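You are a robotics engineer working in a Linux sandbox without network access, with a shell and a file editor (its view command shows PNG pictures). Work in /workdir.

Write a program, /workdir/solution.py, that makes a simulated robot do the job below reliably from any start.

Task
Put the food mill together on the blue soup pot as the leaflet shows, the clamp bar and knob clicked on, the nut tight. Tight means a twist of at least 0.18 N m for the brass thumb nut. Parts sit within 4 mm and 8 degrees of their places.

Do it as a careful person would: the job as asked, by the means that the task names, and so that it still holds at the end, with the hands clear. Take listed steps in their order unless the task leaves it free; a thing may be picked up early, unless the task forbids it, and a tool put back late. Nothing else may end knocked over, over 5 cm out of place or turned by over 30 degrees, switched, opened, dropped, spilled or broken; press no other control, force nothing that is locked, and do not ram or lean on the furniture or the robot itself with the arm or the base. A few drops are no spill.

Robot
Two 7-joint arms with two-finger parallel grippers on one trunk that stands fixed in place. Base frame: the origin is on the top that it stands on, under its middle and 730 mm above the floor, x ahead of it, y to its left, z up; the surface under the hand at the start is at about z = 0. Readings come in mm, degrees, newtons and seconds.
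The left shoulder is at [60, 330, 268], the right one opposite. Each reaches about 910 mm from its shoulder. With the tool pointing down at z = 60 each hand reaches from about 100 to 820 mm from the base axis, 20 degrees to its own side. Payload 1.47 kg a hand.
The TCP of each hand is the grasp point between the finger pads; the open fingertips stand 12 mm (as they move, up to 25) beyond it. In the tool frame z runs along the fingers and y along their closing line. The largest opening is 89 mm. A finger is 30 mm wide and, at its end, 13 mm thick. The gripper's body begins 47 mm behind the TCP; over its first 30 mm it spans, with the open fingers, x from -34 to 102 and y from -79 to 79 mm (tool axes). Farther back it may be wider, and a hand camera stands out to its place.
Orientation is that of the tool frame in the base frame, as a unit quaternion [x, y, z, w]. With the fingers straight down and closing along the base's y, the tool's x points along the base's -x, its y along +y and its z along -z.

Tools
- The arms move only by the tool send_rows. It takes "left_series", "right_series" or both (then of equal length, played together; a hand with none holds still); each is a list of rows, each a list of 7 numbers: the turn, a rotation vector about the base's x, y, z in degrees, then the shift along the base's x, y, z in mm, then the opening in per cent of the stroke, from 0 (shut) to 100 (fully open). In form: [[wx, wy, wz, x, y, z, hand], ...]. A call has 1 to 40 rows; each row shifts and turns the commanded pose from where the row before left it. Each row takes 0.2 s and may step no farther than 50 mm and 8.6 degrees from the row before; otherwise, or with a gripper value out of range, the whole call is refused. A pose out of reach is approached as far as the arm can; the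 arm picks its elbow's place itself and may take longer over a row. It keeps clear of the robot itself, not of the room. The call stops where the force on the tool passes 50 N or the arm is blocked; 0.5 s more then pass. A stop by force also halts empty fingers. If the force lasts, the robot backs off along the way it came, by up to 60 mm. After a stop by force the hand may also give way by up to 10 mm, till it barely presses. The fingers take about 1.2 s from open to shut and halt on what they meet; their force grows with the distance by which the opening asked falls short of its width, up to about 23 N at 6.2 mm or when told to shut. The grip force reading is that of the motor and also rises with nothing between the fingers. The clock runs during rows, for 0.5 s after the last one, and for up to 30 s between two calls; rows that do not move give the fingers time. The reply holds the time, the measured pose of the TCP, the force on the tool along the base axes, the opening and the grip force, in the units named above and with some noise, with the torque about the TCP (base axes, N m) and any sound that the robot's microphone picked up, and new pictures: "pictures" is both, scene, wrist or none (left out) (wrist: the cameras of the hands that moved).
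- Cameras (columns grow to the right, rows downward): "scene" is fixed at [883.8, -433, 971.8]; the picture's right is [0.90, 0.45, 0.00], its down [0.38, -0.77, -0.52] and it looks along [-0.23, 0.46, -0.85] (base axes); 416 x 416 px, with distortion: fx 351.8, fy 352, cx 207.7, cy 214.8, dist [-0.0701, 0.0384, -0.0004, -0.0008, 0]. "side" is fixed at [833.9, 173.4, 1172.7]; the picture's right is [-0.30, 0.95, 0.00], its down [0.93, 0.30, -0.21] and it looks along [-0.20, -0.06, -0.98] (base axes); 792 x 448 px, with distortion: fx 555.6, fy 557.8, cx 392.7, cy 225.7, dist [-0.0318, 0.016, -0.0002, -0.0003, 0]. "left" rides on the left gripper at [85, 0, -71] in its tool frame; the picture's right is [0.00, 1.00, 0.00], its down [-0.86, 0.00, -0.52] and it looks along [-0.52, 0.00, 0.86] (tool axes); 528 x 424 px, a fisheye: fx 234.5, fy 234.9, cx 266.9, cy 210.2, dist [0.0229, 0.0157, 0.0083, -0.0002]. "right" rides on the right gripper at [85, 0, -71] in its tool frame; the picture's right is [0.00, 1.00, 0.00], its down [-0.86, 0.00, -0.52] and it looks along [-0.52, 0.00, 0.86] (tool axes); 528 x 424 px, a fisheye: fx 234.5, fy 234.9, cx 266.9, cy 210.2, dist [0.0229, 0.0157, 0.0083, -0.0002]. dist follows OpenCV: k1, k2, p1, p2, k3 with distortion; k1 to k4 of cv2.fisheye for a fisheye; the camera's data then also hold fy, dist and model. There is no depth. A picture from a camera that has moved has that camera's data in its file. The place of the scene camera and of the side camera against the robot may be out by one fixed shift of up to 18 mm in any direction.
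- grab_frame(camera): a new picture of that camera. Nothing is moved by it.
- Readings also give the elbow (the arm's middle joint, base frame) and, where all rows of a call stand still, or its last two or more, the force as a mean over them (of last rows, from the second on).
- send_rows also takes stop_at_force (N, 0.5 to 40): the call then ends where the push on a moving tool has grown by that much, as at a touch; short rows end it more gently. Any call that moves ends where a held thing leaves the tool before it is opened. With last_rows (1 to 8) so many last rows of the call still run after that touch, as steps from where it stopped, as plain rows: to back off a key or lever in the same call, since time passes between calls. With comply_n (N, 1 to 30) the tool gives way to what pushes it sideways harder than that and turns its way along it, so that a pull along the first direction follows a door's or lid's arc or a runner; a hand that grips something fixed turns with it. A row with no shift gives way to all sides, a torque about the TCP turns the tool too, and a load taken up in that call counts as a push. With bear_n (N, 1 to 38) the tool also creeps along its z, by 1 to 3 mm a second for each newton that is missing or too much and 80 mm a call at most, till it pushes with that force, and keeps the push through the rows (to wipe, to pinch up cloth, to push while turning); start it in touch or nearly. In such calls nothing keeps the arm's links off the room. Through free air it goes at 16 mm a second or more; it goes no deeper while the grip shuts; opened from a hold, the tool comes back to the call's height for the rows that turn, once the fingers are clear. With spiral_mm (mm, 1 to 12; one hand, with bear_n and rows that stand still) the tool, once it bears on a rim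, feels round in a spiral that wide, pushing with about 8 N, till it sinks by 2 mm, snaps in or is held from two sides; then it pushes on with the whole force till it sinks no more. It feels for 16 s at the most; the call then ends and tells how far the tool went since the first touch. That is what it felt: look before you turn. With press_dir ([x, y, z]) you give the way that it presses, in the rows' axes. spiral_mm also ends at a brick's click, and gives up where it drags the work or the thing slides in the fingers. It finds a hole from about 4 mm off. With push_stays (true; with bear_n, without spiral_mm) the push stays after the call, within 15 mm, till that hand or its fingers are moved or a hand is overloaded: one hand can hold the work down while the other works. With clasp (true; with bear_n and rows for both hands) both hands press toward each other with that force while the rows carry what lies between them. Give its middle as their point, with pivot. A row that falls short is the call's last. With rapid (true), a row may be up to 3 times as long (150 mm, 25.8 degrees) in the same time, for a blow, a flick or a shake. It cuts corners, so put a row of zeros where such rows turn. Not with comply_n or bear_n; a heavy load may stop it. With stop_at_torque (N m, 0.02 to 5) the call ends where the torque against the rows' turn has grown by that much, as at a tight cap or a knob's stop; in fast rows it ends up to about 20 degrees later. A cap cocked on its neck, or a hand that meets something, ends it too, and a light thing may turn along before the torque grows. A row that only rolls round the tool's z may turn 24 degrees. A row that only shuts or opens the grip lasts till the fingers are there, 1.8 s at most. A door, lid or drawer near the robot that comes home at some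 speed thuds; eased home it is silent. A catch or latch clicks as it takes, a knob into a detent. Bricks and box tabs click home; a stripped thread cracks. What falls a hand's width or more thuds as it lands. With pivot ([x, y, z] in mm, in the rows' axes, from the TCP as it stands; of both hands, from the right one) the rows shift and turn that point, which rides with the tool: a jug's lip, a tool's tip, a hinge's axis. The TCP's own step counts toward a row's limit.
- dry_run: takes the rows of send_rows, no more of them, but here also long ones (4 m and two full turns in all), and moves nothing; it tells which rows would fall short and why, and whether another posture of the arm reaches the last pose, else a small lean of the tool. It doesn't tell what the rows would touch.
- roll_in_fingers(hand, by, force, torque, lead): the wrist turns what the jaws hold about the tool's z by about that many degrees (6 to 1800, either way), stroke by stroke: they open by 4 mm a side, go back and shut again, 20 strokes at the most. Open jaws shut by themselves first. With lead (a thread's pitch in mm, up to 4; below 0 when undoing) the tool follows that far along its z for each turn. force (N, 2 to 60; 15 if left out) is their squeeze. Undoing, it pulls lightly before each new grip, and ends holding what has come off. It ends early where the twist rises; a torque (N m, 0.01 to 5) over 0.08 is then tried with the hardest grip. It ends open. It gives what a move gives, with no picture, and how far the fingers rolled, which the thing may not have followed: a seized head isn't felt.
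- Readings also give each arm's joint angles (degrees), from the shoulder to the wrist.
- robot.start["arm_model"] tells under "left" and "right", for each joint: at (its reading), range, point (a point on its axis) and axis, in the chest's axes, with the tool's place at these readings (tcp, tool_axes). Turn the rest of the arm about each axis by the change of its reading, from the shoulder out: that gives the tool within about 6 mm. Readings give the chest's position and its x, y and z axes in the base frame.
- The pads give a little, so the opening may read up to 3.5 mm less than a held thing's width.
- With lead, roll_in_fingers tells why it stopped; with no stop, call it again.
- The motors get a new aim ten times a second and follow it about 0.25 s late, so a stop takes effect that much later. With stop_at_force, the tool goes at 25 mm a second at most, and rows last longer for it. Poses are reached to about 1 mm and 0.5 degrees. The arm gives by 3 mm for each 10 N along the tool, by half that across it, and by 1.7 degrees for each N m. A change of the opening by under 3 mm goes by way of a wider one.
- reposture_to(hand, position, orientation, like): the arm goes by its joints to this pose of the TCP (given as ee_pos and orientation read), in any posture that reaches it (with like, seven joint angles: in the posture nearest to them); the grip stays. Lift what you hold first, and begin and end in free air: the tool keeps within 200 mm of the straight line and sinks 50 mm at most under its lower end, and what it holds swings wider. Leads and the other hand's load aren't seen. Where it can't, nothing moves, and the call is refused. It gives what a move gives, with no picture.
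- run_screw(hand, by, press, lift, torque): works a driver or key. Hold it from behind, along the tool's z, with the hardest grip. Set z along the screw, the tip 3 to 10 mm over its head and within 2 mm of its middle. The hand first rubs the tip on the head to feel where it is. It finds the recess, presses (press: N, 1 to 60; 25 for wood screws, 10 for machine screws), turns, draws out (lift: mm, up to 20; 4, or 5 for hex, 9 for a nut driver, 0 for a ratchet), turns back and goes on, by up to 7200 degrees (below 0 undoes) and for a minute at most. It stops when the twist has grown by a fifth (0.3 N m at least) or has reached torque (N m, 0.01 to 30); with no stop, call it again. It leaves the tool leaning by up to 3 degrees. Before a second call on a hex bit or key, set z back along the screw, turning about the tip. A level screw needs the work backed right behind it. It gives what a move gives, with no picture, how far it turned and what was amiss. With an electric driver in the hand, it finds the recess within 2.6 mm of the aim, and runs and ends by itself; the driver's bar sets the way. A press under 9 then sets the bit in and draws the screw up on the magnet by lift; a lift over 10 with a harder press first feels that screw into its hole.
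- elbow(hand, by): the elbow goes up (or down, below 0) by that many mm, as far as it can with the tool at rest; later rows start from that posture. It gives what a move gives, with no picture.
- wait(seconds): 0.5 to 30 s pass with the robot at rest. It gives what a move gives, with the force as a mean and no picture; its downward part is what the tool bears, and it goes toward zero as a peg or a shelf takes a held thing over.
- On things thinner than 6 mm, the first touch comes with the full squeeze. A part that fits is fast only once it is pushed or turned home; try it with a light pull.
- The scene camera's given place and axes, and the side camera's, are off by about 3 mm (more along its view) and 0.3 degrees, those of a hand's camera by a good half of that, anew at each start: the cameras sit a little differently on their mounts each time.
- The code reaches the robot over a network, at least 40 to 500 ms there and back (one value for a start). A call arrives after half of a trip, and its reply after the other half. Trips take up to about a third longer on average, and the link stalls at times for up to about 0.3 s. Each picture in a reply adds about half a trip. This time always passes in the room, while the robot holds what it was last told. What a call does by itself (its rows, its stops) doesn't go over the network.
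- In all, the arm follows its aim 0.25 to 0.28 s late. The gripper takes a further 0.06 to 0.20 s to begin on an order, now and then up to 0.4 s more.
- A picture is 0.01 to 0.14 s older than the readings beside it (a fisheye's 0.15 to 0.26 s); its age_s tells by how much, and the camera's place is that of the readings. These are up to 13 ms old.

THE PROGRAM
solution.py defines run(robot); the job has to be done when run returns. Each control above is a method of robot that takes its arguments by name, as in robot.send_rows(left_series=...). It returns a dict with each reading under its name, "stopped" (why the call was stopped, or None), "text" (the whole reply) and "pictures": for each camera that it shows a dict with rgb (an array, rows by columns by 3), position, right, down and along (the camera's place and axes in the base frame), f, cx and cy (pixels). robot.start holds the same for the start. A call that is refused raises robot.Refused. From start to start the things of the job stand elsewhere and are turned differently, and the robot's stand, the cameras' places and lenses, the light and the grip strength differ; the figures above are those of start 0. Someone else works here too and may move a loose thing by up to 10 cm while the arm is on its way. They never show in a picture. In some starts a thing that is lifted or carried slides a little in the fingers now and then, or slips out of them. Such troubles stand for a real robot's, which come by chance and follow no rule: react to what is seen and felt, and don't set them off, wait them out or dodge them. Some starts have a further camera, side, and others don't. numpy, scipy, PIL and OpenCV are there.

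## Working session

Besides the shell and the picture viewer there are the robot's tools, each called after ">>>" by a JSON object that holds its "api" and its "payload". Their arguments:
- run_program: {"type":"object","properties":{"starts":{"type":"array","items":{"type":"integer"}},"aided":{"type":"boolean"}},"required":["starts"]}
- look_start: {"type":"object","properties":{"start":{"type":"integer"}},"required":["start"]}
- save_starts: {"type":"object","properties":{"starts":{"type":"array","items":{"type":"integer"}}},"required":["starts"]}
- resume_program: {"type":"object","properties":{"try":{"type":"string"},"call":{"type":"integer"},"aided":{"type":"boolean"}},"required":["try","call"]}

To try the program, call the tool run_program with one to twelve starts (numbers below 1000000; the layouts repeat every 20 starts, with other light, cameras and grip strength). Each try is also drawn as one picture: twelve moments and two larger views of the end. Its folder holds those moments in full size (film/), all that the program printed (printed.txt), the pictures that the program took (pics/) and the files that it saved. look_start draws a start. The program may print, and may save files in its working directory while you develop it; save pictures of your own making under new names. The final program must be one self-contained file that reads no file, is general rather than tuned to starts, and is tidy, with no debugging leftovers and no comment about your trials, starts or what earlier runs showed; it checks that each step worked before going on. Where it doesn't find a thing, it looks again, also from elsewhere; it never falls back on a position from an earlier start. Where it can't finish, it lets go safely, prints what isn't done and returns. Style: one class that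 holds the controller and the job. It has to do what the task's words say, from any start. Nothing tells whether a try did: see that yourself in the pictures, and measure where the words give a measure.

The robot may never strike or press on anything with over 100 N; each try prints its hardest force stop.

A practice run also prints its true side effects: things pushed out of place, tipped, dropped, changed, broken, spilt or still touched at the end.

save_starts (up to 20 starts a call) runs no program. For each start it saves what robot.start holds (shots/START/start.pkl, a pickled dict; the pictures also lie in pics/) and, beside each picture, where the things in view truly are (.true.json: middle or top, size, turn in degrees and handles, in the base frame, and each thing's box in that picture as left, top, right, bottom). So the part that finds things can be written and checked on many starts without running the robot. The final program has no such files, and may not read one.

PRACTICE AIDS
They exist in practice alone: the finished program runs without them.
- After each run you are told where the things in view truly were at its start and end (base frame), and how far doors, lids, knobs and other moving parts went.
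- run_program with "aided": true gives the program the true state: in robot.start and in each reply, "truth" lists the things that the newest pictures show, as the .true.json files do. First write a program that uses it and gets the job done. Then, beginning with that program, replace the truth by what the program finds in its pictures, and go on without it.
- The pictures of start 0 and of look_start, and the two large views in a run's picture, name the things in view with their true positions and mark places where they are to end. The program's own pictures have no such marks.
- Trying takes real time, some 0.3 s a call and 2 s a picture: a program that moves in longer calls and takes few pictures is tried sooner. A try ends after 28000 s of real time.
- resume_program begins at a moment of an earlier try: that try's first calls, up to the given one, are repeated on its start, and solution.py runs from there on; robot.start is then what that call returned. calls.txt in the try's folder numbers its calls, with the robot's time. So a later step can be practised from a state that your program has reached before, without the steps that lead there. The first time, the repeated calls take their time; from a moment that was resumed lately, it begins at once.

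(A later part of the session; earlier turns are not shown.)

```bash
cd /workdir && ls && wc -l src/* && cat mk.sh && cat src/b_models.py
```

```text
cal.pkl
cal2.pkl
cal3.pkl
cam.py
debug.py
dev.py
e1.py
e10.py
e11.py
e12.py
e13.py
e14.py
e15.py
e16.py
e17.py
e18.py
e19.py
e2.py
e20.py
e21.py
e22.py
e3.py
e4.py
e5.py
e6.py
e7.py
e8.py
e9.py
ed.py
ev.sh
exp.py
exp1.py
exp10.py
exp11.py
exp12.py
exp13.py
exp14.py
exp2.py
exp3.py
exp4.py
exp5.py
exp6.py
exp7.py
exp8.py
exp9.py
lg.sh
lib0.py
lib1.py
mk.sh
old
pics
runs
sheet.py
shots
solution.py
src
start0
t1.py
t10.py
t11.py
t12.py
t13.py
t14.py
t15.py
t16.py
t17.py
t18.py
t19.py
t2.py
t20.py
t21.py
t22.py
t23.py
t24.py
t25.py
t26.py
t27.py
t28.py
t29.py
t3.py
t30.py
t31.py
t32.py
t33.py
t34.py
t35.py
t36.py
t37.py
t38.py
t39.py
t4.py
t40.py
t41.py
t42.py
t43.py
t44.py
t45.py
t46.py
t47.py
t48.py
t49.py
t5.py
t50.py
t51.py
t52.py
t53.py
t54.py
t6.py
t7.py
t8.py
t9.py
trace.txt
v
worlds
  246 src/a_geometry.py
   89 src/b_models.py
  277 src/c_vision.py
  339 src/d_planning.py
  964 src/e_job.py
 1915 total
cat src/*.py $1 > solution.py


# --------------------------------------------------------------------------------------- models

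RED, BRASS, GREY, WOOD, BUSY = range(6, 11)
AROUND = range(0, 360, 15)


def fingertip(gap):
    """How far the fingertips stand beyond the TCP at this opening."""
    return math.sqrt(55.3 ** 2 - (gap / 2 - 9) ** 2) - 30.2


def finger_outline():
    """Edges of the open fingers, in the tool's frame."""
    y, z = 44.6, fingertip(88.85)
    lines = [[(-12, y, z), (12, y, z)], [(-15.1, y, z - 3), (-15.1, y, z - 28)],
             [(15.2, y + 6.8, z - 2), (15.2, y + 6.8, z - 10)], [(15.2, y + 2.5, z - 1.1), (15.2, y + 5.8, z - 1.1)]]
    return solid(lines=[np.array(line) * (1, side, 1) for line in lines for side in (1, -1)], step=0.7)


def finger_boxes(gap, margin=0.0):
    y, z = gap / 2, fingertip(gap)
    half = [box((-15, 15), (y, y + 7), (z - 44, z)), box((-15, 15), (y + 7, y + 14), (z - 44, z - 13)),
            box((-19, 19), (y + 1, y + 24), (-47, z - 40))]
    return [np.sort(b * (1, side, 1), axis=0) + np.array([[-margin], [margin]]) for b in half for side in (1, -1)]


def blade(radius, count):
    """Points of the paddle's blade, which rises anticlockwise from the paddle's x axis."""
    angle = np.radians(np.linspace(0, 330.5, count))
    return np.c_[radius * np.cos(angle), radius * np.sin(angle), 2 + 3.4 * angle]


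def turned(yaws, *rests):
    return [turn(Z * yaw) @ turn(rest) for rest in rests or [(0, 0, 0)] for yaw in yaws]


def kind(model, rests, colour=None, patch=lambda skin: skin):
    """Give a model the ways it may lie, and the colour that a patch of its skin shows."""
    model.rests, model.colour, model.patch = rests, colour, patch(model.skin)
    return model


UPRIGHT = turned([0])
BOARD = box((-139, 139), (-149.5, 149.5), (0, 8.5))
MODELS = {
    "counter": kind(solid(lines=[[(-400, -603, 0), (0, -603, 0), (0, 603, 0), (-400, 603, 0)]], step=8),
                    turned(np.arange(-3, 3.1, 0.5))),
    "leaflet": kind(solid(boxes=[box((-0.5, 0), (-211, 211), (0, 302))], step=6),
                    turned(np.arange(-24, 24.1, 1.5), Y * -29.4), GREY, lambda skin: skin[skin[:, 2] < 45]),
    "board": kind(solid(boxes=[BOARD], step=6), turned(range(0, 180, 2)), WOOD, lambda skin: skin[skin[:, 2] > 8]),
    "fittings": kind(solid([rod(5.4, 9, 29, shift(-64, 75))],
                           [box((104.5, 115.5), (-45.5, 45.5), (9, 14))]), UPRIGHT),
    "pot": kind(solid([lathe([(0, 0), (70.1, 0), (70.6, 88.8), (66.9, 88.4), (66.8, 5.5), (0, 5.5)])], step=3),
                UPRIGHT, GREY, lambda skin: skin[skin[:, 2] > 88]),
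    "hopper": kind(solid([lathe([(52.7, 0), (62, 0), (67, 19), (77.9, 19), (77.9, 21.5), (69.5, 21.5), (84.6, 68.6),
                                 (82.6, 70.8), (61.2, 2), (52.7, 2)]),
                          lathe([(0, 96), (7.5, 96), (9.5, 112), (9.5, 158), (5.5, 166), (0, 166)],
                                shift(z=47.5) @ turn(Y * 90))],
                         [box((80, 96), (-8, 8), (46, 50))], step=3),
                   turned(range(0, 360, 6)), RED, lambda skin: skin[skin[:, 0] > 100]),
    "disc": kind(solid([rod(58.4, 0, 3), lathe([(0, 3), (5.8, 3), (5.8, 23), (4, 25.7), (0, 25.7)])], step=2),
                 UPRIGHT + turned(AROUND[::2], Y * 10, Y * 159), GREY),
    "paddle": kind(solid([rod(13, 10, 31), rod(6.25, 31, 88),
                          lathe([(0, 101.3), (3, 101.3), (3, 111.2), (1.7, 112.7), (0, 112.7)])],
                         [box((-3.8, 3.8), (-3.8, 3.8), (88, 101.3))], [[(13, 0, 2), *blade(54, 121), (11.3, -6.4, 21.6)]],
                         [blade(radius, 2 * radius) for radius in range(16, 54, 4)]),
                   turned(AROUND[::2], Y * 0, Y * 18, Y * -18, X * 18, X * -18) + turned(AROUND, Y * 116, Y * -116),
                   GREY, lambda skin: skin[skin[:, 2] < 25]),
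    "spring": kind(solid([tube(7.4, 9.4, 1, 29)], step=1), UPRIGHT + turned(AROUND[:12], Y * 90), BUSY),
    "bar": kind(solid([tube(7.5, 13.7, 9.5, 30.3)],
                      [box(sorted((9 * side, 90 * side)), (-10.7, 10.7), (10, 15.6)) for side in (1, -1)]
                      + [box(sorted((87 * side, 90 * side)), (-10.2, 10.2), (0, 10)) for side in (1, -1)]),
                turned(range(0, 180, 5), X * 0, X * 180) + turned(range(0, 360, 6), X * 90), RED),
    "crank": kind(solid([lathe([(0, 3.5), (3.9, 3.5), (3.9, 28.2), (2.6, 29.7), (0, 29.7)], shift(62))],
                        [box((-11, 4.5), (4.5, 11), (0, 13.8)), box((4.5, 11), (-4.5, 11), (0, 13.8)),
                         box((-4.5, 11), (-11, -4.5), (0, 13.8)), box((-11, -4.5), (-11, 4.5), (0, 13.8)),
                         box((11, 71.6), (-8, 8), (0, 3.5))], step=1),
                  turned(range(0, 360, 10), Y * 0, Y * 14, Y * -14, X * 25, X * -25, X * 90, X * -90, Y * 165), GREY),
    "nut": kind(solid([lathe([(3.15, 0), (13.2, 0), (13.2, 14.9), (12.7, 15.6), (3.15, 15.6)])], step=1),
                UPRIGHT + turned(AROUND[::3], Y * 30) + turned(AROUND[:12], Y * 90), BRASS),
    "knob": kind(solid([lathe([(0, 0), (9, 0), (12.1, 10.6), (12.9, 22.3), (11.9, 33.1), (5.3, 37.7), (0, 38)])], step=1),
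                 UPRIGHT + turned(AROUND, Y * 90), RED),
}
BLADE_ENDS = solid(lines=[[(13, 0, 2), (54, 0, 2)], [blade(54, 2)[1], (11.3, -6.4, 21.6)]], step=1)
MILL, ROUND = solid([rod(91, 0, 146)], step=3), ("disc", "spring", "nut", "knob")
END_FOR_END = {name: shift(z=length) @ turn(X * 180) for name, length in (("spring", 30), ("knob", 39))}
MOUNT = shift(85.15, 0, -70.25) @ turn(Y * -31.125) @ turn(Z * 90)
```

```bash
cd /workdir && cat src/e_job.py | head -520
```

```text
# ------------------------------------------------------------------------------------------ job

FLAT, FREE, STANDING = (8, 8, 0.01, 0.01, 0.01, 3), (6, 6, 6, 12, 12, 12), (2, 2, 2, 0.01, 0.01, 3)
FAINT, GLIMPSED, SEEN = 0.18, 0.25, 0.35
SURVEY = (((570, 130), (470, -400)), ((470, 290), (570, -230)), ((570, 450), (470, -60)))
PRESS_SPOTS = {"bar": ((38, 0, 15.6), (-38, 0, 15.6)), "knob": ((0, 0, 38),)}
BAR_SEAT, NUT_SEAT = shift(z=60.2), shift(z=14.2)
LEEWAY = {"hopper": 9, "bar": 5, "knob": 5, "spring": 33}
TWIST, LEAST_TWIST, THREAD, STROKE, NUT_DOWN, FORK = 0.35, 0.25, 1.0, 165, 181.5, 12
POT_PLAY, SHAFT_PLAY = 4.5, 1.5


class FoodMillJob:
    """Drives the two arms and builds the mill. A step that can't be done raises RuntimeError."""

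    def __init__(self, robot):
        self.robot, self.reading = robot, robot.start
        self.arms = {hand: arm_of(robot.start, hand) for hand in HANDS}
        self.aims = {hand: self.tool(hand) for hand in HANDS}
        self.opening = dict.fromkeys(HANDS, 100.0)
        self.catches = 0
        self.mounts, self.chromas = {}, {}
        self.counter, self.wall, self.fixtures = None, math.inf, []
        self.poses, self.false_sightings, self.failed_grasps = {}, [], []
        self.hopper_costs, self.pot_place = [], None
        self.load, self.crank_holder = None, None
        self.built, self.nut_tight = [], False

    # ---- the arms

    def tool(self, hand):
        pose = shift(*self.reading[f"{hand}_ee_pos"])
        pose[:3, :3] = Rotation.from_quat(self.reading[f"{hand}_orientation"]).as_matrix()
        return pose

    def gap(self, hand):
        return self.reading[f"{hand}_finger_gap"]

    def joints(self, hand):
        return np.array(self.reading[f"{hand}_joint angles"])

    def bones(self, hand):
        return skeleton(self.arms[hand], self.joints(hand)).bones

    def reach(self, hand, point):
        return math.dist(self.arms[hand].shoulder[:2], point[:2])

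    def note(self, reply):
        """Keep a reply's readings, and count the catches heard to snap in or pop out; tells whether the call ran to its end."""
        self.reading = reply
        heard = " ".join(re.findall(r"heard: (.*)", reply["text"]))
        self.catches += len(re.findall("snap|click", heard)) - heard.count("pop")
        return not reply["stopped"]

    def follow(self, paths, step=20, **options):
        """Move hands through their lists of poses; tells whether they got to the end.

        The joints stop a little off their aim at random, so only half of a small miss is made good by the next move.
        """
        series = {hand: rows_through([self.aims[hand], *poses], step) for hand, poses in paths.items()}
        count = max(1, *map(len, series.values()))
        series = {f"{hand}_series": [[*row, self.opening[hand]] for row in rows + [[0] * 6] * (count - len(rows))]
                  for hand, rows in series.items()}
        done = all(self.note(self.robot.send_rows(**{key: rows[i:i + 40] for key, rows in series.items()}, **options))
                   for i in range(0, count, 40))
        for hand, poses in paths.items():
            tool = self.tool(hand)
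            if not done or apart(tool, [self.aims[hand], *poses][-1]) > 3.5:
                self.aims[hand] = tool
            elif poses:
                self.aims[hand] = midway(poses[-1], tool)
        return done

    def move(self, hand, pose, step=20, **options):
        return self.follow({hand: [pose]}, step, **options)

    def set_gap(self, hand, gap):
        self.opening[hand] = float(min(100, gap / 0.89))
        self.follow({hand: []})

    def steer_elbow(self, hand, poses):
        """With the tool at rest, swing an elbow to where the arm gets through the coming poses clear of everything."""
        aim = self.aims[hand]
        steps = elbow_swing(self.arms[hand], self.joints(hand), [aim, *poses], self.heights(), self.bones(OTHER[hand]))
        with contextlib.suppress(self.robot.Refused):
            for angles in steps:
                done = self.note(self.robot.reposture_to(hand=hand, position=aim[:3, 3].tolist(), like=angles.tolist(),
                                                         orientation=Rotation.from_matrix(aim[:3, :3]).as_quat().tolist()))
                self.aims[hand] = self.tool(hand)
                if not done:
                    return

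    def outline(self, hand):
        """Points of the gripper and its load in the tool's frame."""
        gap = 2 * round(max(self.gap(hand), self.opening[hand] * 0.89) / 2)
        points = [gripper(gap, gap).skin]
        if self.load and self.load.hand == hand:
            points.append(carry(inverse(self.load.grip), thinned(MODELS[self.load.name].skin, 600)))
        return np.vstack(points)

    def travel(self, hand, goal, raised=False, onward=()):
        """Go to a pose over everything in the way; with raised, end as far above it as that takes.

        The elbow is steered to suit a short advance from there, and the onward poses after that.
        """
        arm, points, step = self.arms[hand], self.outline(hand), 20 if self.load else 32
        heights, onward = widened(self.heights(), 16) + 14, [goal @ shift(z=50), *onward]
        if raised:
            goal = lifted(arm, goal, points, heights)
        if apart(self.tool(hand), goal) > 130:
            heights = np.maximum(heights, terrain(self.things(*self.built)).max() + 14)
            if self.crank_holder:
                holder = np.vstack([self.bones(OTHER[hand]), carry(self.tool(OTHER[hand]), between(Z * -132, Z * -72, 20))])
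                heights = np.maximum(heights, widened(terrain([(SimpleNamespace(skin=holder), shift(z=110))]), 80))
        for _ in range(2):
            poses = route(arm, self.aims[hand], arm.side * self.joints(hand)[6], goal, points, heights, step)
            legs = np.array_split(poses, math.ceil(len(poses) * step / 180))
            for leg in legs:
                self.steer_elbow(hand, [*leg[::-2][::-1], *(onward if leg is legs[-1] else ())])
                before = self.aims[hand]
                if not self.follow({hand: list(leg)}, 1.4 * step):
                    break
            else:
                return
            if self.load and not self.holds():
                return
            self.move(hand, before, 12)
            heights = widened(heights, 10) + 30
        raise RuntimeError(f"the {hand} arm's way is blocked")

    def park(self, hand):
        """Take a hand to its own side of the counter."""
        side = HANDS[hand]
        home = level((420, self.counter[1, 3] + 420 * side, 340), 90 * side) @ DOWN
        if apart(self.tool(hand), home) > 20:
            self.opening[hand] = 100.0
            self.travel(hand, home)

    def from_above(self, point, yaw):
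        """The hand and the pose that best come straight down to a point, closing across a yaw; the other hand makes way."""
        heights = self.heights()
        hand, pose = min(((hand, level(point, yaw + half) @ DOWN) for hand in HANDS for half in (0, 180)),
                         key=lambda way: min(strain(self.arms[way[0]], way[1], 0, heights), 50) + self.reach(way[0], point) / 100)
        self.park(OTHER[hand])
        return hand, pose

    # ---- the cameras

    def shots(self, hands):
        self.follow({hand: [] for hand in hands}, pictures="wrist")
        return [(hand, self.reading["pictures"][hand], self.tool(hand), self.gap(hand)) for hand in hands]

    def view_of(self, hand, picture, tool, gap):
        return add_colours(make_view(picture, tool, self.mounts[hand], gap), self.chromas[hand])

    def look(self, hand):
        view = self.view_of(*self.shots([hand])[0])
        if self.crank_holder:
            view.covers.append((gripper(FORK, FORK), self.tool(self.crank_holder)))
        return view

    def look_from(self, hand, *poses):
        """Views from these poses, each swung about the point before the fingers as far as the arm needs."""
        views, arm, heights = [], self.arms[hand], self.heights()
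        for pose in poses:
            point = carry(pose, Z * 70)
            swung = {angle: shift(*point) @ turn(unit(np.cross(Z, arm.shoulder - point)) * angle) @ shift(*-point) @ pose
                     for angle in (0, 8, 16, 26, 38, -10, -20, -32)}
            angle = min(swung, key=lambda angle: min(strain(arm, swung[angle], 0, heights), 50) + abs(angle) / 5)
            self.travel(hand, swung[angle], raised=True)
            views.append(self.look(hand))
        return views

    def calibrate(self, shots):
        for hand in HANDS:
            own = [shot[1:] for shot in shots if shot[0] == hand]
            self.mounts[hand] = find_mount([picture for picture, _, _ in own])
            self.chromas[hand] = counter_chroma([make_view(picture, tool, self.mounts[hand], gap)
                                                 for picture, tool, gap in own])

    def survey(self, nearer=0):
        """Views of the whole counter from both hands, from places that are nearer to the robot by so much."""
        if self.counter is not None:
            for hand in HANDS:
                self.park(hand)
        shots = self.shots(HANDS)
        for places in SURVEY:
            goals = {hand: level((x - nearer, y, 290 + nearer / 3), 90 * side) @ DOWN
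                     for (hand, side), (x, y) in zip(HANDS.items(), places)}
            for hand, goal in goals.items():
                self.steer_elbow(hand, [midway(self.aims[hand], goal), goal])
            self.follow({hand: [goal] for hand, goal in goals.items()}, 48)
            shots += self.shots(HANDS)
        if not self.mounts:
            self.calibrate(shots)
        return [self.view_of(*shot) for shot in shots]

    def over_mill(self, height=235):
        """Views into the mill from three sides."""
        over = carry(self.poses["pot"], Z * height)
        hand = min(HANDS, key=lambda hand: self.reach(hand, over))
        self.park(OTHER[hand])
        self.opening[hand] = 100.0
        return self.look_from(hand, *[level(over, heading(over - self.arms[hand].shoulder) + yaw) @ DOWN @ shift(-25)
                                      for yaw in (75, 180, 285)])

    def beside(self, hand, tool, offset):
        """The tool pose moved along its closing line, to the side that suits the arm."""
        heights = self.heights()

        def cost(share):
            pose = tool @ shift(y=offset * share)
            return (min(strain(self.arms[hand], pose, 0, heights), 50) + apart(pose, self.tool(hand)) / 300
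                    - min(headroom(heights, carry(pose, self.outline(hand))), 20) / 10 - 30 * abs(share))
        return tool @ shift(y=offset * min((1, -1, 0.5, -0.5, 0), key=cost))

    # ---- what is where

    def things(self, *without):
        held = self.load.name if self.load else None
        return [(MODELS[name], pose) for name, pose in self.poses.items() if name != held and name not in without]

    def heights(self, *without):
        return terrain(self.fixtures + self.things(*without), self.wall)

    def on_counter(self, points, margin):
        x, y, _ = carry(inverse(self.counter), points).T
        return (x < -margin) & (abs(y) < 603 - margin)

    def map_counter(self, views):
        """Find the counter, the leaflet and the boards; tells whether all were there."""
        def match(name, window, floor=0):
            model = MODELS[name]
            return refine(model, guesses(model, views, window, floor, self.fixtures[:1], 5), views, FLAT, self.fixtures[:1])

        self.fixtures = []
        counter, score = match("counter", ((420, 640), (-300, 300)))
        if score < GLIMPSED:
            return False
        front, middle = counter[:2, 3]
        for name, window, floor in (("leaflet", ((60, 380), (-400, 450)), 2.3), ("board", ((200, front), (middle, middle + 600)), 0),
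                                    ("board", ((200, front), (middle - 600, middle)), 0)):
            pose, score = match(name, window, floor)
            if score < GLIMPSED:
                return False
            self.fixtures.append((MODELS[name], pose))
        ways = [board @ turn(Z * yaw) for _, board in self.fixtures[1:] for yaw in (0, 180)]
        self.fixtures.append((MODELS["fittings"], refine(MODELS["fittings"], ways, views, (1, 1, 0.1, 0.01, 0.01, 0.1))[0]))
        self.counter, self.wall = counter, middle + 585
        leaflet = carry(self.fixtures[0][1], MODELS["leaflet"].points)
        for arm in self.arms.values():
            arm.ridge = leaflet[leaflet[:, 2] > 190]
        return True

    def search(self, name, views, around=None, floor=4):
        """Look for a thing that lies at a floor's height, near a point or all over the counter; gives its pose and score."""
        model, others = MODELS[name], self.fixtures[:1] + self.things(name)
        front, middle = self.counter[:2, 3]
        window = ((150, front + 20), (middle - 603, middle + 603)) if around is None else [(at - 135, at + 135) for at in around[:2]]
        false = [(model, pose) for other, pose in self.false_sightings if other == name][:-1]
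        taken = terrain([(thing, shift(z=20) @ pose) for thing, pose in self.things(name, *self.built) + false])

        def free(points):
            return self.on_counter(points, -5) & (taken[cells(points)] == 0)

        def plausible(pose):
            skin = carry(pose, model.skin)
            on_mill = self.built and np.linalg.norm(skin.mean(axis=0)[:2] - self.poses["pot"][:2, 3]) < 85
            return free(skin).mean() > 0.55 and -9 < skin[:, 2].min() < (190 if on_mill else 24)

        poses = guesses(model, views, window, floor, others, 10, free) + ([self.poses[name]] if name in self.poses else [])
        if floor > 50:
            poses.append(self.seat(name, self.yaws(name)[0]))
        pose, score = refine(model, poses, views, FREE, others, plausible)
        if score and name == "knob":
            other_way = refine(model, [pose @ END_FOR_END[name]], views, FREE, others, plausible)
            pose, score = other_way if other_way[1] > score else (pose, score)
        if score and name == "spring":
            pose = self.settle_spring(pose if tilt_of(pose) < 90 else pose @ END_FOR_END[name], views, others)
        elif score and tilt_of(pose) < 14:
            upright, upright_score = refine(model, [levelled(pose, model.middle)], views, STANDING, others)
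            pose = upright if upright_score > 0.93 * score else pose
        return pose, score

    def settle_spring(self, pose, views, others):
        """The coils mislead a free fit: fit a spring that is near enough to it as standing or lying flat on its floor."""
        model, tilt = MODELS["spring"], 90 * round(tilt_of(pose) / 90)
        middle = carry(pose, model.middle)
        flat = level(middle, heading(pose[:3, 2])) @ turn(Y * tilt) @ shift(*-model.middle)
        floor = terrain(self.fixtures)[cells(middle[None])][0]
        sink = carry(flat, model.skin)[:, 2].min() - floor + (0.5 if tilt else 0)
        if abs(tilt_of(pose) - tilt) > 16 or sink > 6:
            return pose
        sight = views[-1].eye - middle
        flat = shift(*(-sink / sight[2] * sight)) @ flat
        return fit_edges(model, flat, views, (2, 2, 0.1, 0.01, 0.01, 3), (3, 2, 2), others)[0]

    def take_stock(self, views):
        """Find all that isn't built yet on the counter; gives the scores."""
        scores = {}
        for name in ("pot", "hopper", "disc", "paddle", "bar", "knob", "nut", "crank", "spring"):
            if name not in self.built:
                pose, scores[name] = self.search(name, views)
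                if scores[name] > GLIMPSED:
                    self.poses[name] = level((*pose[:2, 3], 0)) if name == "pot" else pose
        return scores

    def find(self, name):
        """Look over the counter and into the mill, again and from elsewhere, until a thing is found."""
        for nearer in (0, 120, -90):
            if name in self.poses:
                return
            views = self.survey(nearer)
            if self.built:
                self.track(views)
            best = max(self.take_stock(views)[name], GLIMPSED)
            if self.built and best < 0.55:
                views += self.over_mill()
                self.track(views)
                for floor in (4, 76, 92, 144):
                    pose, score = self.search(name, views, self.poses["pot"][:3, 3], floor)
                    if score > best:
                        self.poses[name], best = pose, score
        if name not in self.poses:
            raise RuntimeError(f"the {name} is nowhere to be seen")

    def track(self, views):
        """Bring the poses of the mill as built so far up to date; tells whether it was found.

        The hopper hides the pot, which is taken to stay put where the hopper has only slid a little.
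        """
        large = [name for name in self.built if name in ("hopper", "bar")] or ["pot"]
        motion, score = fit_together([(MODELS[name], self.poses[name]) for name in large], views,
                                     (4, 4, 0.3, 0.05, 0.05, 3), (10, 5, 3, 2))
        if score < GLIMPSED:
            model, known = MODELS[large[0]], self.poses[large[0]]
            window = [(at - 135, at + 135) for at in carry(known, model.middle)[:2]]
            pose, score = refine(model, guesses(model, views, window, known[2, 3], (), 5), views, FLAT)
            if score < GLIMPSED:
                return False
            motion = pose @ inverse(known)
        pot = self.poses["pot"]
        for name in self.built:
            self.poses[name] = motion @ self.poses[name]
        if "hopper" in self.built and apart(pot, self.poses["pot"]) < 9:
            self.poses["pot"] = pot
        return True

    def off_centre(self, name):
        return (self.poses[name] - self.poses["pot"])[:3, 3] * (1, 1, 0)

    def centred(self, within):
        return all(np.linalg.norm(self.off_centre(name)) < within for name in ("hopper", "crank"))

    def follow_pot(self):
        """A hopper that has slid by more than its play in the pot has dragged the pot along."""
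        slid = self.off_centre("hopper")
        self.poses["pot"] = shift(*unit(slid) * max(np.linalg.norm(slid) - POT_PLAY, 0)) @ self.poses["pot"]

    def measure(self, name, views):
        """Measure closely how a part that is built in stands; the crank is of one piece with a tight nut."""
        piece = {name: shift(), "nut": NUT_SEAT} if name == "crank" and self.nut_tight else {name: shift()}
        lean = {"paddle": 0.8, "crank": 0.3 if self.nut_tight else 3, "nut": 2}.get(name, 0.3)
        spread, fits = (1.5, 1.5, 3 if name == "nut" else 0.7, lean, lean, 0.1 if name == "paddle" else 3), []
        for yaw in (0, 6, -6) if name == "crank" else (0,):
            start = levelled(self.poses[name], MODELS[name].middle) @ turn(Z * yaw)
            motion, score = fit_together([(MODELS[each], start @ seat) for each, seat in piece.items()], views, spread,
                                         (5, 3, 2, 2), self.things(*piece))
            fits.append((motion @ start, score))
        pose, score = max(fits, key=lambda fit: fit[1])
        if score > GLIMPSED:
            self.poses.update({each: pose @ seat for each, seat in piece.items()})
            if name == "paddle":
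                self.measure_blade(views)
        return score > GLIMPSED

    def measure_blade(self, views):
        """The paddle is nearly round, so its yaw is taken from the two ends of its blade."""
        paddle = self.poses["paddle"]
        fits = [fit_edges(BLADE_ENDS, paddle @ turn(Z * yaw), views, (0.3, 0.3, 0.3, 0.1, 0.1, 3), (3, 2, 2), self.things(), paddle)
                for yaw in range(-12, 13, 3)]
        pose, score = max(fits, key=lambda fit: fit[1] - askew(fit[0], paddle) / 100)
        if score > GLIMPSED:
            self.poses["paddle"] = paddle @ turn(Z * wrap(yaw_of(pose) - yaw_of(paddle)))

    def seat(self, name, yaw):
        """Where a part belongs on the mill, turned to a yaw."""
        pose = self.poses[PARTS[name].base] @ PARTS[name].seat
        pose[2, 3] = seat_height(name)
        return pose @ turn(Z * (yaw - yaw_of(pose)))

    def yaws(self, name):
        """The yaws that the leaflet allows a part."""
        if name == "bar":
            return [yaw_of(self.poses["hopper"]) + half for half in (0, 180)]
        if name == "paddle":
            return [yaw_of(self.poses["hopper"]) - 90]
        return [yaw_of(self.poses["paddle"])] if name == "crank" else AROUND

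    def nearest_seat(self, name, pose):
        return self.seat(name, min(self.yaws(name), key=lambda yaw: abs(wrap(yaw - yaw_of(pose)))))

    def in_place(self, name):
        error = inverse(self.nearest_seat(name, self.poses[name])) @ self.poses[name]
        return (math.hypot(*error[:2, 3]) < 5 and abs(error[2, 3]) < 3.5 and tilt_of(error) < 7
                and (name in ROUND or name == "hopper" or abs(yaw_of(error)) < 7))

    def goals(self, name):
        """The poses in which a part may be let go on the mill, each with a cost.

        The hopper's yaw has to suit the tightening of the nut, and keep its handle away from over the other parts.
        """
        seats = [self.seat(name, yaw) for yaw in self.yaws(name)]
        if name == "spring":
            return [(drop / 8, seat @ shift(z=drop)) for drop in (12, 26, 40) for seat in seats]
        if name != "hopper":
            return [(0, seat) for seat in seats]
        if not self.hopper_costs:
            heights = terrain(self.fixtures, self.wall)
            wide = widened(heights, 30)
            waiting = np.array([carry(pose, model.middle)[:2] for model, pose in self.things("pot", name)]).reshape(-1, 2)
            for seat in seats:
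                handle = carry(seat, MODELS[name].patch)
                cost = 2 * plan_tightening(seat @ shift(z=93.7) @ turn(Z * -90), self.arms, heights, wide).cost
                cost += np.sum(np.maximum(75 - cdist(waiting, handle[:, :2]).min(axis=1), 0) ** 2) / 100
                self.hopper_costs.append(cost if headroom(wide, handle) > 10 else math.inf)
        return list(zip(self.hopper_costs, seats))

    def resting_places(self, name):
        """Flat places in easy reach and away from tall things, where a part may be put down for a new grasp."""
        heights, model = self.heights(name), MODELS[name]
        square = np.ones((2 * int((np.linalg.norm(model.skin[:, :2], axis=1).max() + 25) / CELL) + 1,) * 2, np.uint8)
        high, low = cv2.dilate(heights, square), cv2.erode(heights, square)
        grid = np.stack(np.meshgrid(np.arange(360, 680, 20.0), np.arange(-400, 500, 20.0), 0), axis=-1).reshape(-1, 3)
        grid[:, 2] = high[cells(grid)]
        free = [at for at in grid[(grid[:, 2] < 10) & (grid[:, 2] - low[cells(grid)] < 1)] if self.on_counter(at, 70)]
        room = CELL * cv2.distanceTransform((heights < 50).astype(np.uint8), cv2.DIST_L2, 3)

        def cost(at):
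            return abs(min(self.reach(hand, at) for hand in HANDS) - 470) - 2 * min(room[cells(at[None])][0], 200)

        places = []
        for at in sorted(free, key=cost):
            if len(places) < 4 and all(np.linalg.norm(at - other) > 120 for other in places):
                places.append(at)
        return [[level(at, yaw) for yaw in AROUND[::3]] for at in places]

    # ---- picking a part up

    def best_move(self, name, pose, goals, rise, hands=HANDS, heights=None):
        arms = {hand: (self.arms[hand], self.tool(hand)) for hand in hands}
        heights = self.heights(name) if heights is None else heights
        poses = [pose, pose @ END_FOR_END[name]] if name == "spring" else [pose]
        return min((plan_move(name, squared(name, pose), goals, rise, arms, heights, self.failed_grasps) for pose in poses),
                   key=lambda plan: plan.cost)

    def plan(self, name, hands=HANDS, direct=False, rough=False):
        """A grasp that takes a part to its place on the mill or, unless direct, to where it can be grasped better; or None.

        A part whose turn hasn't come is only laid elsewhere. With rough, only the arms' reach counts.
        """
        due = list(PARTS).index(name) < len(self.built)
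        pose, goals, rise = self.poses[name], self.goals(name) if due else [], PARTS[name].gates[0]
        move_to = functools.partial(self.best_move, name, pose, hands=hands, heights=self.heights(name) - 500 * rough)
        plan = move_to(goals, rise)
        final = plan.cost < math.inf
        if not final and not direct:
            places = self.resting_places(name)
            plan = move_to([(rank, at) for rank, place in enumerate(places) for at in place], 40)
            lying = shift(z=0.5) @ marks(MODELS[name], squared(name, pose))[0]
            for place in places:
                turns = [at @ lying for at in place]
                if plan.cost == math.inf and move_to([(0, at) for at in turns], 40).cost < math.inf:
                    plan = move_to([(self.best_move(name, at, goals, rise).cost if due else 0, at) for at in turns], 40)
        plan.final = final
        return plan if plan.cost < math.inf else None

    def approach(self, name):
        """Look at a part closely from two places over it; gives the grasp for it as it truly lies, or None."""
        plan, lookers = self.plan(name) or self.plan(name, rough=True), set()
        for _ in range(3):
            if not plan:
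                raise RuntimeError(f"there is no way to grasp the {name}")
            hand, grasp, model = plan.hand, plan.pose @ plan.grip, MODELS[name]
            self.park(OTHER[hand])
            self.opening[hand] = 100.0
            views = self.look_from(hand, self.beside(hand, grasp @ shift(z=-90), 70), grasp @ shift(z=-55))
            expected = carry(self.poses[name], model.middle)
            pose, score = self.search(name, views, expected, max(4, carry(self.poses[name], model.skin)[:, 2].min() - 8))
            moved = np.linalg.norm(carry(pose, model.middle) - expected) if score else math.inf
            if score < (GLIMPSED if moved < 10 else SEEN):
                self.false_sightings.append((name, self.poses.pop(name)))
                return None
            self.poses[name] = grounded(model, pose)
            lookers.add(hand)
            plan = self.plan(name, [hand], direct=len(lookers) == 1) or self.plan(name)
            if plan and plan.hand == hand and moved < 25:
                return plan
        return None

    def holds(self):
        return abs(self.gap(self.load.hand) - self.load.width) < 4

    def held_pose(self):
        return self.tool(self.load.hand) @ inverse(self.load.grip)

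    def measure_grip(self, view):
        """Find how the load lies in the fingers; tells whether it is there and fit to be placed."""
        load, model = self.load, MODELS[self.load.name]
        expected = view.tool @ inverse(load.grip)
        frame = level(carry(view.tool, (0, 0, 12)), heading(view.tool[:3, 1]) - 90)
        slips, spread, trust = [shift(), shift(z=-5), turn(Y * 8), turn(Y * -8)], (0.8, 0.4, 2.5, 1.5, 3, 3), 0.04
        if load.name == "spring":
            slips, spread, trust = slips[:2], (0.1, 0.4, 0.8, 0.5, 0.3, 3), 0.15
        if load.name == "hopper":
            slips, spread, trust = slips + [turn(X * sag) for sag in (3, -3, 6, -6)], (0.8, 0.8, 1.5, 4, 3, 3), 0.02
        fits = [fit_edges(model, frame @ slip @ inverse(frame) @ expected, [view], spread, (6, 4, 2, 2), frame=frame)
                for slip in slips]
```

```bash
cd /workdir && sed -n 520,970p src/e_job.py
```

```text
                for slip in slips]
        pose, score = max(fits, key=lambda fit: fit[1] + trust * (fit is fits[0]))
        if score < FAINT or not self.holds():
            return False
        load.grip = inverse(pose) @ view.tool
        return True

    def close_at(self, hand, grasp, gap):
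        """Bring the fingers, opened to a gap, to a grasp and shut them; tells whether they got there."""
        self.opening[hand] = gap / 0.89
        if askew(self.tool(hand), grasp) > 12 or apart(self.tool(hand), grasp) > 80:
            self.travel(hand, grasp @ shift(z=-55), raised=True)
        self.steer_elbow(hand, [grasp @ shift(z=-42), grasp])
        self.set_gap(hand, gap)
        for height, step in ((42, 5), (6, 5), (0, 2)):
            free = self.move(hand, grasp @ shift(z=-height), step, stop_at_force=4)
            if not free:
                break
        if apart(self.tool(hand), grasp) > 4:
            return False
        if not free:
            self.move(hand, shift(z=1.5) @ self.tool(hand))
        self.set_gap(hand, 0)
        return True

    def pick_up(self, plan):
        hand, grasp = plan.hand, plan.pose @ plan.grip
        if self.close_at(hand, grasp, plan.gap):
            self.load = plan
            plan.grip = inverse(plan.pose) @ self.tool(hand)
            if self.holds():
                self.move(hand, shift(z=25) @ self.aims[hand], 10)
                if self.measure_grip(self.look(hand)):
                    return True
                if self.holds():
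                    self.move(hand, grasp, 3, stop_at_force=3)
        self.failed_grasps.append(grasp)
        self.let_go(hand, plan.gap)
        return False

    def let_go(self, hand, gap, by=50):
        """Open the fingers and draw them back."""
        self.set_gap(hand, gap)
        self.load = None
        self.move(hand, self.aims[hand] @ shift(z=-by), 12)
        self.opening[hand] = 100.0

    def set_down(self, goal):
        """Lay the load down at a pose."""
        load = self.load
        if self.holds():
            self.travel(load.hand, goal @ load.grip, raised=True)
        if self.holds():
            self.measure_grip(self.look(load.hand))
            self.move(load.hand, shift(z=20) @ goal @ load.grip, 5, stop_at_force=3)
            self.move(load.hand, shift(z=-12) @ goal @ load.grip, 2.5, stop_at_force=3)
        self.release()

    def release(self):
        """Let go of the load and keep where it is, unless it has left the fingers before."""
        load = self.load
        if self.holds():
            self.poses[load.name] = self.held_pose()
        else:
            print(f"The {load.name} slipped out of the fingers.")
            del self.poses[load.name]
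        self.let_go(load.hand, load.width + 12)

    # ---- putting a part on the mill

    def aim(self):
        """Carry the load over its place and look at both; gives the stations on the way down, or None.

        A hand that leans far takes its first look standing upright, as it judges distance badly from the side.
        """
        load, spec = self.load, PARTS[self.load.name]
        drop = (inverse(self.seat(load.name, 0)) @ load.goal)[2, 3] if load.name == "spring" else 0
        for _ in range(3):
            seat = self.seat(load.name, yaw_of(load.goal))
            first = hover = seat @ shift(z=spec.gates[0]) @ load.grip
            if angle_between(hover[:3, 2], -Z) > 40:
                first = placed(swing(hover[:3, 2], -Z) @ hover, hover[:3, 3])
            views = self.look_from(load.hand, self.beside(load.hand, first, min(70, MODELS[load.name].radius + 15)))
            if not self.holds():
                return None
            self.travel(load.hand, hover)
            views.append(self.look(load.hand))
            if not self.measure_grip(views[-1]):
                return None
            for view in views:
                view.covers.append((MODELS[load.name], view.tool @ inverse(load.grip)))
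            if self.track(views) and apart(seat, self.seat(load.name, 0)) < 12:
                break
        else:
            return None
        if spec.base != "pot":
            self.measure(spec.base, views)
        seat = self.nearest_seat(load.name, load.goal)
        stations = [seat @ shift(z=height) for height in spec.gates]
        if load.name == "bar":
            seat = level((self.poses["hopper"] @ BAR_SEAT)[:3, 3], yaw_of(seat))
            stations.append(seat @ shift(z=spec.gates[-1]))
        return stations + [seat @ shift(z=drop)]

    def lower(self, stations):
        """Lower the load through the stations till it touches; where it catches, try again a little to the side."""
        load, offset = self.load, shift()
        for above, below in itertools.pairwise(stations):
            last, misses = below is stations[-1], []
            while True:
                self.move(load.hand, offset @ above @ load.grip, 8)
                self.move(load.hand, offset @ below @ shift(z=-4 * last) @ load.grip, 5 if above is stations[0] else 2.5,
                          stop_at_force=3)
                if not self.holds():
                    return False
                left = (self.held_pose() - below)[:3, 3]
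                if left[2] < (LEEWAY.get(load.name, 2.7) if last else 2.7):
                    break
                misses.append(left[:2])
                if len(misses) == 10 or len(misses) % 4 == 2 and not self.measure_grip(self.look(load.hand)):
                    return False
                offset = shift(*likeliest_offset(misses, self.tool(load.hand)[:3, 1]))
        return True

    def press(self, hand, catches):
        """Push down, harder each time, until so many catches hold."""
        for force in (8, 15, 22):
            if self.catches < catches:
                self.move(hand, shift(z=-6 - force) @ self.tool(hand), 1.5, stop_at_force=force)

    def fit_on(self):
        """Put the load on the mill; tells whether it went home."""
        hand, clicks, catches = self.load.hand, self.load.name in PRESS_SPOTS, self.catches + 1
        for _ in range(3):
            stations = self.aim()
            if not stations:
                return False
            down = self.lower(stations)
            if down and clicks:
                self.press(hand, catches)
            if self.catches >= catches if clicks else down:
                return True
            if not self.holds():
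                return False
            self.move(hand, placed(self.tool(hand), (stations[0] @ self.load.grip)[:3, 3]), 6)
        return False

    def sits_right(self, name, views):
        """Measure a part that was put on the mill, and tell whether it is in its place."""
        if name != "hopper":
            self.track(views)
        fits = [fit_edges(MODELS[name], start, views, (2, 2, 2, 3, 3, 3), (6, 4, 2, 2), self.things(name))
                for start in (self.nearest_seat(name, self.poses[name]), self.poses[name])]
        self.poses[name], score = max(fits, key=lambda fit: fit[1])
        return score > GLIMPSED and self.in_place(name)

    def attempt(self, name):
        """Pick a part up and put it on the mill, or down for a better grasp; tells whether it is now in its place."""
        if self.in_place(name) and self.sits_right(name, self.over_mill()):
            return True
        plan, catches = self.approach(name), self.catches
        if not plan or not self.pick_up(plan):
            return False
        if not plan.final or not self.fit_on():
            self.set_down(plan.pose if plan.final else plan.goal)
            return False
        self.release()
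        tool = self.tool(plan.hand)
        views = self.look_from(plan.hand, tool, self.beside(plan.hand, tool, 60))
        return name in self.poses and (self.sits_right(name, views) or self.catches > catches)

    def secure(self):
        """Press the bar or the knob home with shut fingertips while a catch of theirs doesn't hold."""
        names = [name for name in self.built if name in PRESS_SPOTS]
        for name, spot in 2 * [(name, spot) for name in names[::-1] for spot in PRESS_SPOTS[name]]:
            if self.catches < len(names):
                views = self.over_mill()
                self.track(views)
                self.measure(name, views)
                hand, touch = self.from_above(carry(self.poses[name], spot) + Z * fingertip(0), yaw_of(self.poses[name]))
                self.set_gap(hand, 0)
                self.travel(hand, shift(z=25) @ touch)
                self.move(hand, shift(z=-4) @ touch, 4, stop_at_force=3)
                self.press(hand, len(names))
                self.move(hand, shift(z=50) @ touch, 12)
        if self.catches < len(names):
            raise RuntimeError(f"the {' or the '.join(names)} won't click home")

    def graspable(self, name, heights):
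        pose = squared(name, self.poses[name])
        return self.best_move(name, pose, [(0, pose)], 40, heights=heights).cost < math.inf

    def shut_in(self, name):
        """Whether a part lies so near the pot that the fingers won't get at it beside the mill."""
        pot, order = self.poses["pot"], list(PARTS)
        heights = np.maximum(self.heights(*order[:order.index(name) + 1]), terrain([(MILL, pot)]))
        return apart(self.poses[name], pot) < 170 and not self.graspable(name, heights)

    def make_room(self):
        """Lay aside the parts that the mill would shut in."""
        for name in 2 * list(PARTS)[1:]:
            if name in self.poses and self.shut_in(name):
                with contextlib.suppress(RuntimeError):
                    plan = self.approach(name)
                    if plan and self.pick_up(plan):
                        self.set_down(plan.goal)
                if self.load:
                    self.set_down(self.load.pose)

    def slide_mill(self, step):
        """Take the hopper by its rim and push the mill, with the pot, along the counter."""
        plan = plan_push(self.poses["hopper"], step, self.arms, self.heights("hopper"))
        if plan.cost == math.inf:
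            raise RuntimeError("the mill can't be pushed")
        hand = plan.hand
        self.park(OTHER[hand])
        if self.close_at(hand, plan.grasp, 22) and 2 < self.gap(hand) < 10:
            before = self.tool(hand)
            self.move(hand, shift(*step) @ self.aims[hand], 4, stop_at_force=15)
            for name in self.built[1:]:
                self.poses[name] = shift(*(self.tool(hand) - before)[:2, 3]) @ self.poses[name]
            self.follow_pot()
        self.let_go(hand, 22)
        self.track(self.over_mill())
        self.follow_pot()

    def make_way(self, name):
        """Push the mill away from a part if that has come to lie too close to it for the fingers."""
        pot, rest = self.poses["pot"], self.heights(name, *self.built)
        away = (pot[:3, 3] - carry(self.poses[name], MODELS[name].middle)) * (1, 1, 0)
        if not 72 < np.linalg.norm(away) < 230 or self.graspable(name, self.heights(name)):
            return
        mill = [(MODELS[each], self.poses[each]) for each in self.built]
        skin, wide = np.vstack([carry(at, model.skin) for model, at in mill]), widened(rest, 10)
        for length, swerve in itertools.product((55, 85), (0, 25, -25, 50, -50, 75, -75)):
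            step = carry(turn(Z * (heading(away) + swerve)), X * length)
            heights = np.maximum(rest, terrain([(model, shift(*step) @ at) for model, at in mill]))
            if (self.on_counter(carry(pot, step), 100) and min(headroom(wide, skin + step * share) for share in (0.5, 1)) > -2
                    and self.graspable(name, heights)):
                self.pot_place = pot if self.pot_place is None else self.pot_place
                self.slide_mill(step)
                return

    def bring_back(self):
        """Push a mill that has made way back to where the pot stood."""
        for _ in range(3):
            if self.pot_place is not None and apart(self.poses["pot"], self.pot_place) > 15:
                self.slide_mill((self.pot_place - self.poses["pot"])[:3, 3] * (1, 1, 0))
        self.pot_place = None

    def put_on(self, name):
        setbacks = 0
        for _ in range(12):
            self.find(name)
            try:
                if self.attempt(name):
                    return
            except RuntimeError:
                setbacks += 1
                if setbacks == 3:
                    raise
                if self.load:
                    self.set_down(self.load.pose)
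                elif "hopper" in self.built and name in self.poses:
                    self.make_way(name)
                self.poses.pop(name, None)
        raise RuntimeError(f"the {name} won't go in its place")

    # ---- the nut

    def hold_crank(self, plan):
        """Take the crank's pin between one hand's fingers; tells whether it is there."""
        hand = plan.holder
        self.park(plan.turner)
        self.opening[hand] = 36 / 0.89
        self.travel(hand, plan.hold @ shift(z=-60))
        if self.move(hand, plan.hold @ shift(z=-8), 5, stop_at_force=3) and self.move(hand, plan.hold, 3, stop_at_force=3):
            self.set_gap(hand, 0)
        self.crank_holder = hand
        return 4 < self.gap(hand) < FORK

    def ease_crank(self):
        """Let the pin settle and keep it in a loose fork: the crank droops on its shaft, and the nut has to draw it level."""
        for gap in (FORK + 8, FORK):
            self.set_gap(self.crank_holder, gap)

    def free_crank(self):
        hand, self.crank_holder = self.crank_holder, None
        self.let_go(hand, 36)

    def reach_nut(self, hand, grasp, roll=0):
        """Lower the open fingers round the nut, ready for a roll of so many degrees; tells whether they got there."""
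        self.set_gap(hand, 42)
        self.travel(hand, shift(z=25) @ grasp, onward=[grasp @ turn(Z * roll * share) for share in np.linspace(0.2, 1, 5)])
        if self.move(hand, shift(z=6) @ grasp, 5, stop_at_force=3):
            self.move(hand, grasp, 2, stop_at_force=3)
        return apart(self.tool(hand), grasp) < 3

    def turn_nut(self, hand, grasp, by):
        """Roll the nut in the fingers; gives how far they rolled until the twist rose, or None if it didn't."""
        rolled = None
        if self.reach_nut(hand, grasp, math.copysign(STROKE, by)):
            self.note(self.robot.roll_in_fingers(hand=hand, by=by, force=15, torque=TWIST, lead=math.copysign(THREAD, by)))
            self.aims[hand] = self.tool(hand)
            slipped_at = re.search(r"slip, at about (\d+\.\d+)", self.reading["text"])
            if "twist at the wrist rose" in self.reading["text"]:
                rolled = self.reading["fingers rolled"]
            elif slipped_at and float(slipped_at[1]) >= LEAST_TWIST:
                rolled = 0
        self.let_go(hand, 42, 25)
        return rolled

    def screw_down(self, plan):
        """Turn the nut until it is seen to be down and has twice met the twist; tells whether it came to that."""
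        hand, twists = plan.turner, [None, None]
        for _ in range(10):
            over = placed(plan.twist, carry(self.poses["nut"], Z * 73))
            self.opening[hand] = 100.0
            self.ease_crank()
            views = self.look_from(hand, over @ turn(Z * 80), over)
            if not self.track(views) or not self.measure("nut", views):
                return False
            self.follow_pot()
            stuck, down = None not in twists[-2:], self.poses["nut"][2, 3] < NUT_DOWN
            if stuck and down and twists[-1] < 60:
                self.nut_tight = True
                self.poses["crank"] = level(self.poses["nut"][:3, 3], yaw_of(self.poses["crank"])) @ inverse(NUT_SEAT)
                self.measure("crank", views)
                return True
            cocked = stuck and not down
            twist = self.turn_nut(hand, placed(plan.twist, carry(self.poses["nut"], Z * 28)), -180 if cocked else 720)
            twists.append(None if cocked else twist)
        return False

    def tighten(self):
        """Turn the nut tight with one hand while the other keeps the crank and its shaft from turning along."""
        wide, failed = widened(terrain(self.fixtures), 30), []
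        while len(failed) < 4:
            plan = plan_tightening(self.poses["crank"], self.arms, self.heights(), wide, failed)
            if plan.cost == math.inf:
                break
            tight = self.hold_crank(plan) and self.screw_down(plan)
            self.free_crank()
            if tight:
                return
            failed.append(plan)
            views = self.over_mill()
            self.track(views)
            for name in ("crank", "nut"):
                self.measure(name, views)
        raise RuntimeError("the nut won't come tight")

    # ---- the whole job

    def inspect(self):
        """Measure the finished mill; gives the shaft's turn to where the leaflet has it."""
        for height in (255, 285, 315):
            views = self.over_mill(height)
            if not (self.track(views) and self.measure("bar", views) and self.measure("crank", views)):
                continue
            crank = self.poses["crank"]
            self.poses["knob"] = crank @ PARTS["knob"].seat
            self.poses["paddle"] = level((*crank[:2, 3], seat_height("paddle")), yaw_of(crank))
            if self.measure("knob", views):
                self.measure_blade(views)
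                self.follow_pot()
                return np.mean([wrap(self.yaws("paddle")[0] - yaw_of(self.poses[name])) for name in ("paddle", "crank")])
        raise RuntimeError("the finished mill can't be made out")

    def true_up(self):
        """Take the mill by its tight nut, slide it to the middle of the pot and set the crank square.

        The closing fingers turn the nut a little, by the same each time, which the next turn allows for.
        """
        astray, allowance = self.inspect(), 0
        for _ in range(4):
            if self.centred(1.8) and abs(astray) < 2.5:
                break
            hand, grasp = self.from_above(carry(self.poses["nut"], Z * 28), yaw_of(self.poses["crank"]))
            if self.reach_nut(hand, grasp):
                self.set_gap(hand, 0)
                goal = level((*self.poses["pot"][:2, 3], grasp[2, 3]), yaw_of(grasp @ DOWN) + astray + allowance) @ DOWN
                self.move(hand, shift(*unit(self.off_centre("hopper")) * -SHAFT_PLAY) @ goal, 2, stop_at_force=12)
                self.move(hand, goal, 2, stop_at_force=12)
                self.poses["crank"] = self.poses["crank"] @ turn(Z * astray)
            self.let_go(hand, 42, 25)
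            astray = self.inspect()
            allowance += astray
        bar = inverse(self.poses["hopper"]) @ self.poses["bar"]
        if not self.centred(3.5) or abs(astray) > 5 or apart(bar, BAR_SEAT) > 3.5 or not self.in_place("knob"):
            raise RuntimeError("the mill doesn't sit true on the pot")

    def build(self):
        for nearer in (0, 120, -90):
            views = self.survey(nearer)
            if self.map_counter(views):
                break
        else:
            raise RuntimeError("the counter can't be made out")
        self.take_stock(views)
        self.find("pot")
        self.built.append("pot")
        self.make_room()
        for name in PARTS:
            self.put_on(name)
            self.built.append(name)
            self.failed_grasps.clear()
            self.secure()
            print(f"The {name} is on.")
            self.bring_back()
            if name == "nut":
                self.tighten()
                print("The nut is tight.")
        self.true_up()
        self.secure()

    def finish(self):
        """Put down what is held and take both hands away."""
        regardless = contextlib.suppress(RuntimeError, self.robot.Refused)
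        with regardless:
            if self.load:
                self.set_down(self.load.pose)
        with regardless:
            if self.load:
                self.release()
            if self.crank_holder:
                self.free_crank()
        for hand in HANDS:
            with regardless:
                self.park(hand)

    def run(self):
        try:
            self.build()
            print("The food mill is put together.")
        except (RuntimeError, self.robot.Refused) as error:
            undone = [f"putting the {name} on" for name in PARTS if name not in self.built]
            undone += ["tightening the nut"] * (not self.nut_tight) + ["setting the mill true"]
            print(f"Stopped: {error}. Not done: {', '.join(undone)}.")
        if self.counter is not None:
            self.finish()


def run(robot):
    FoodMillJob(robot).run()
```

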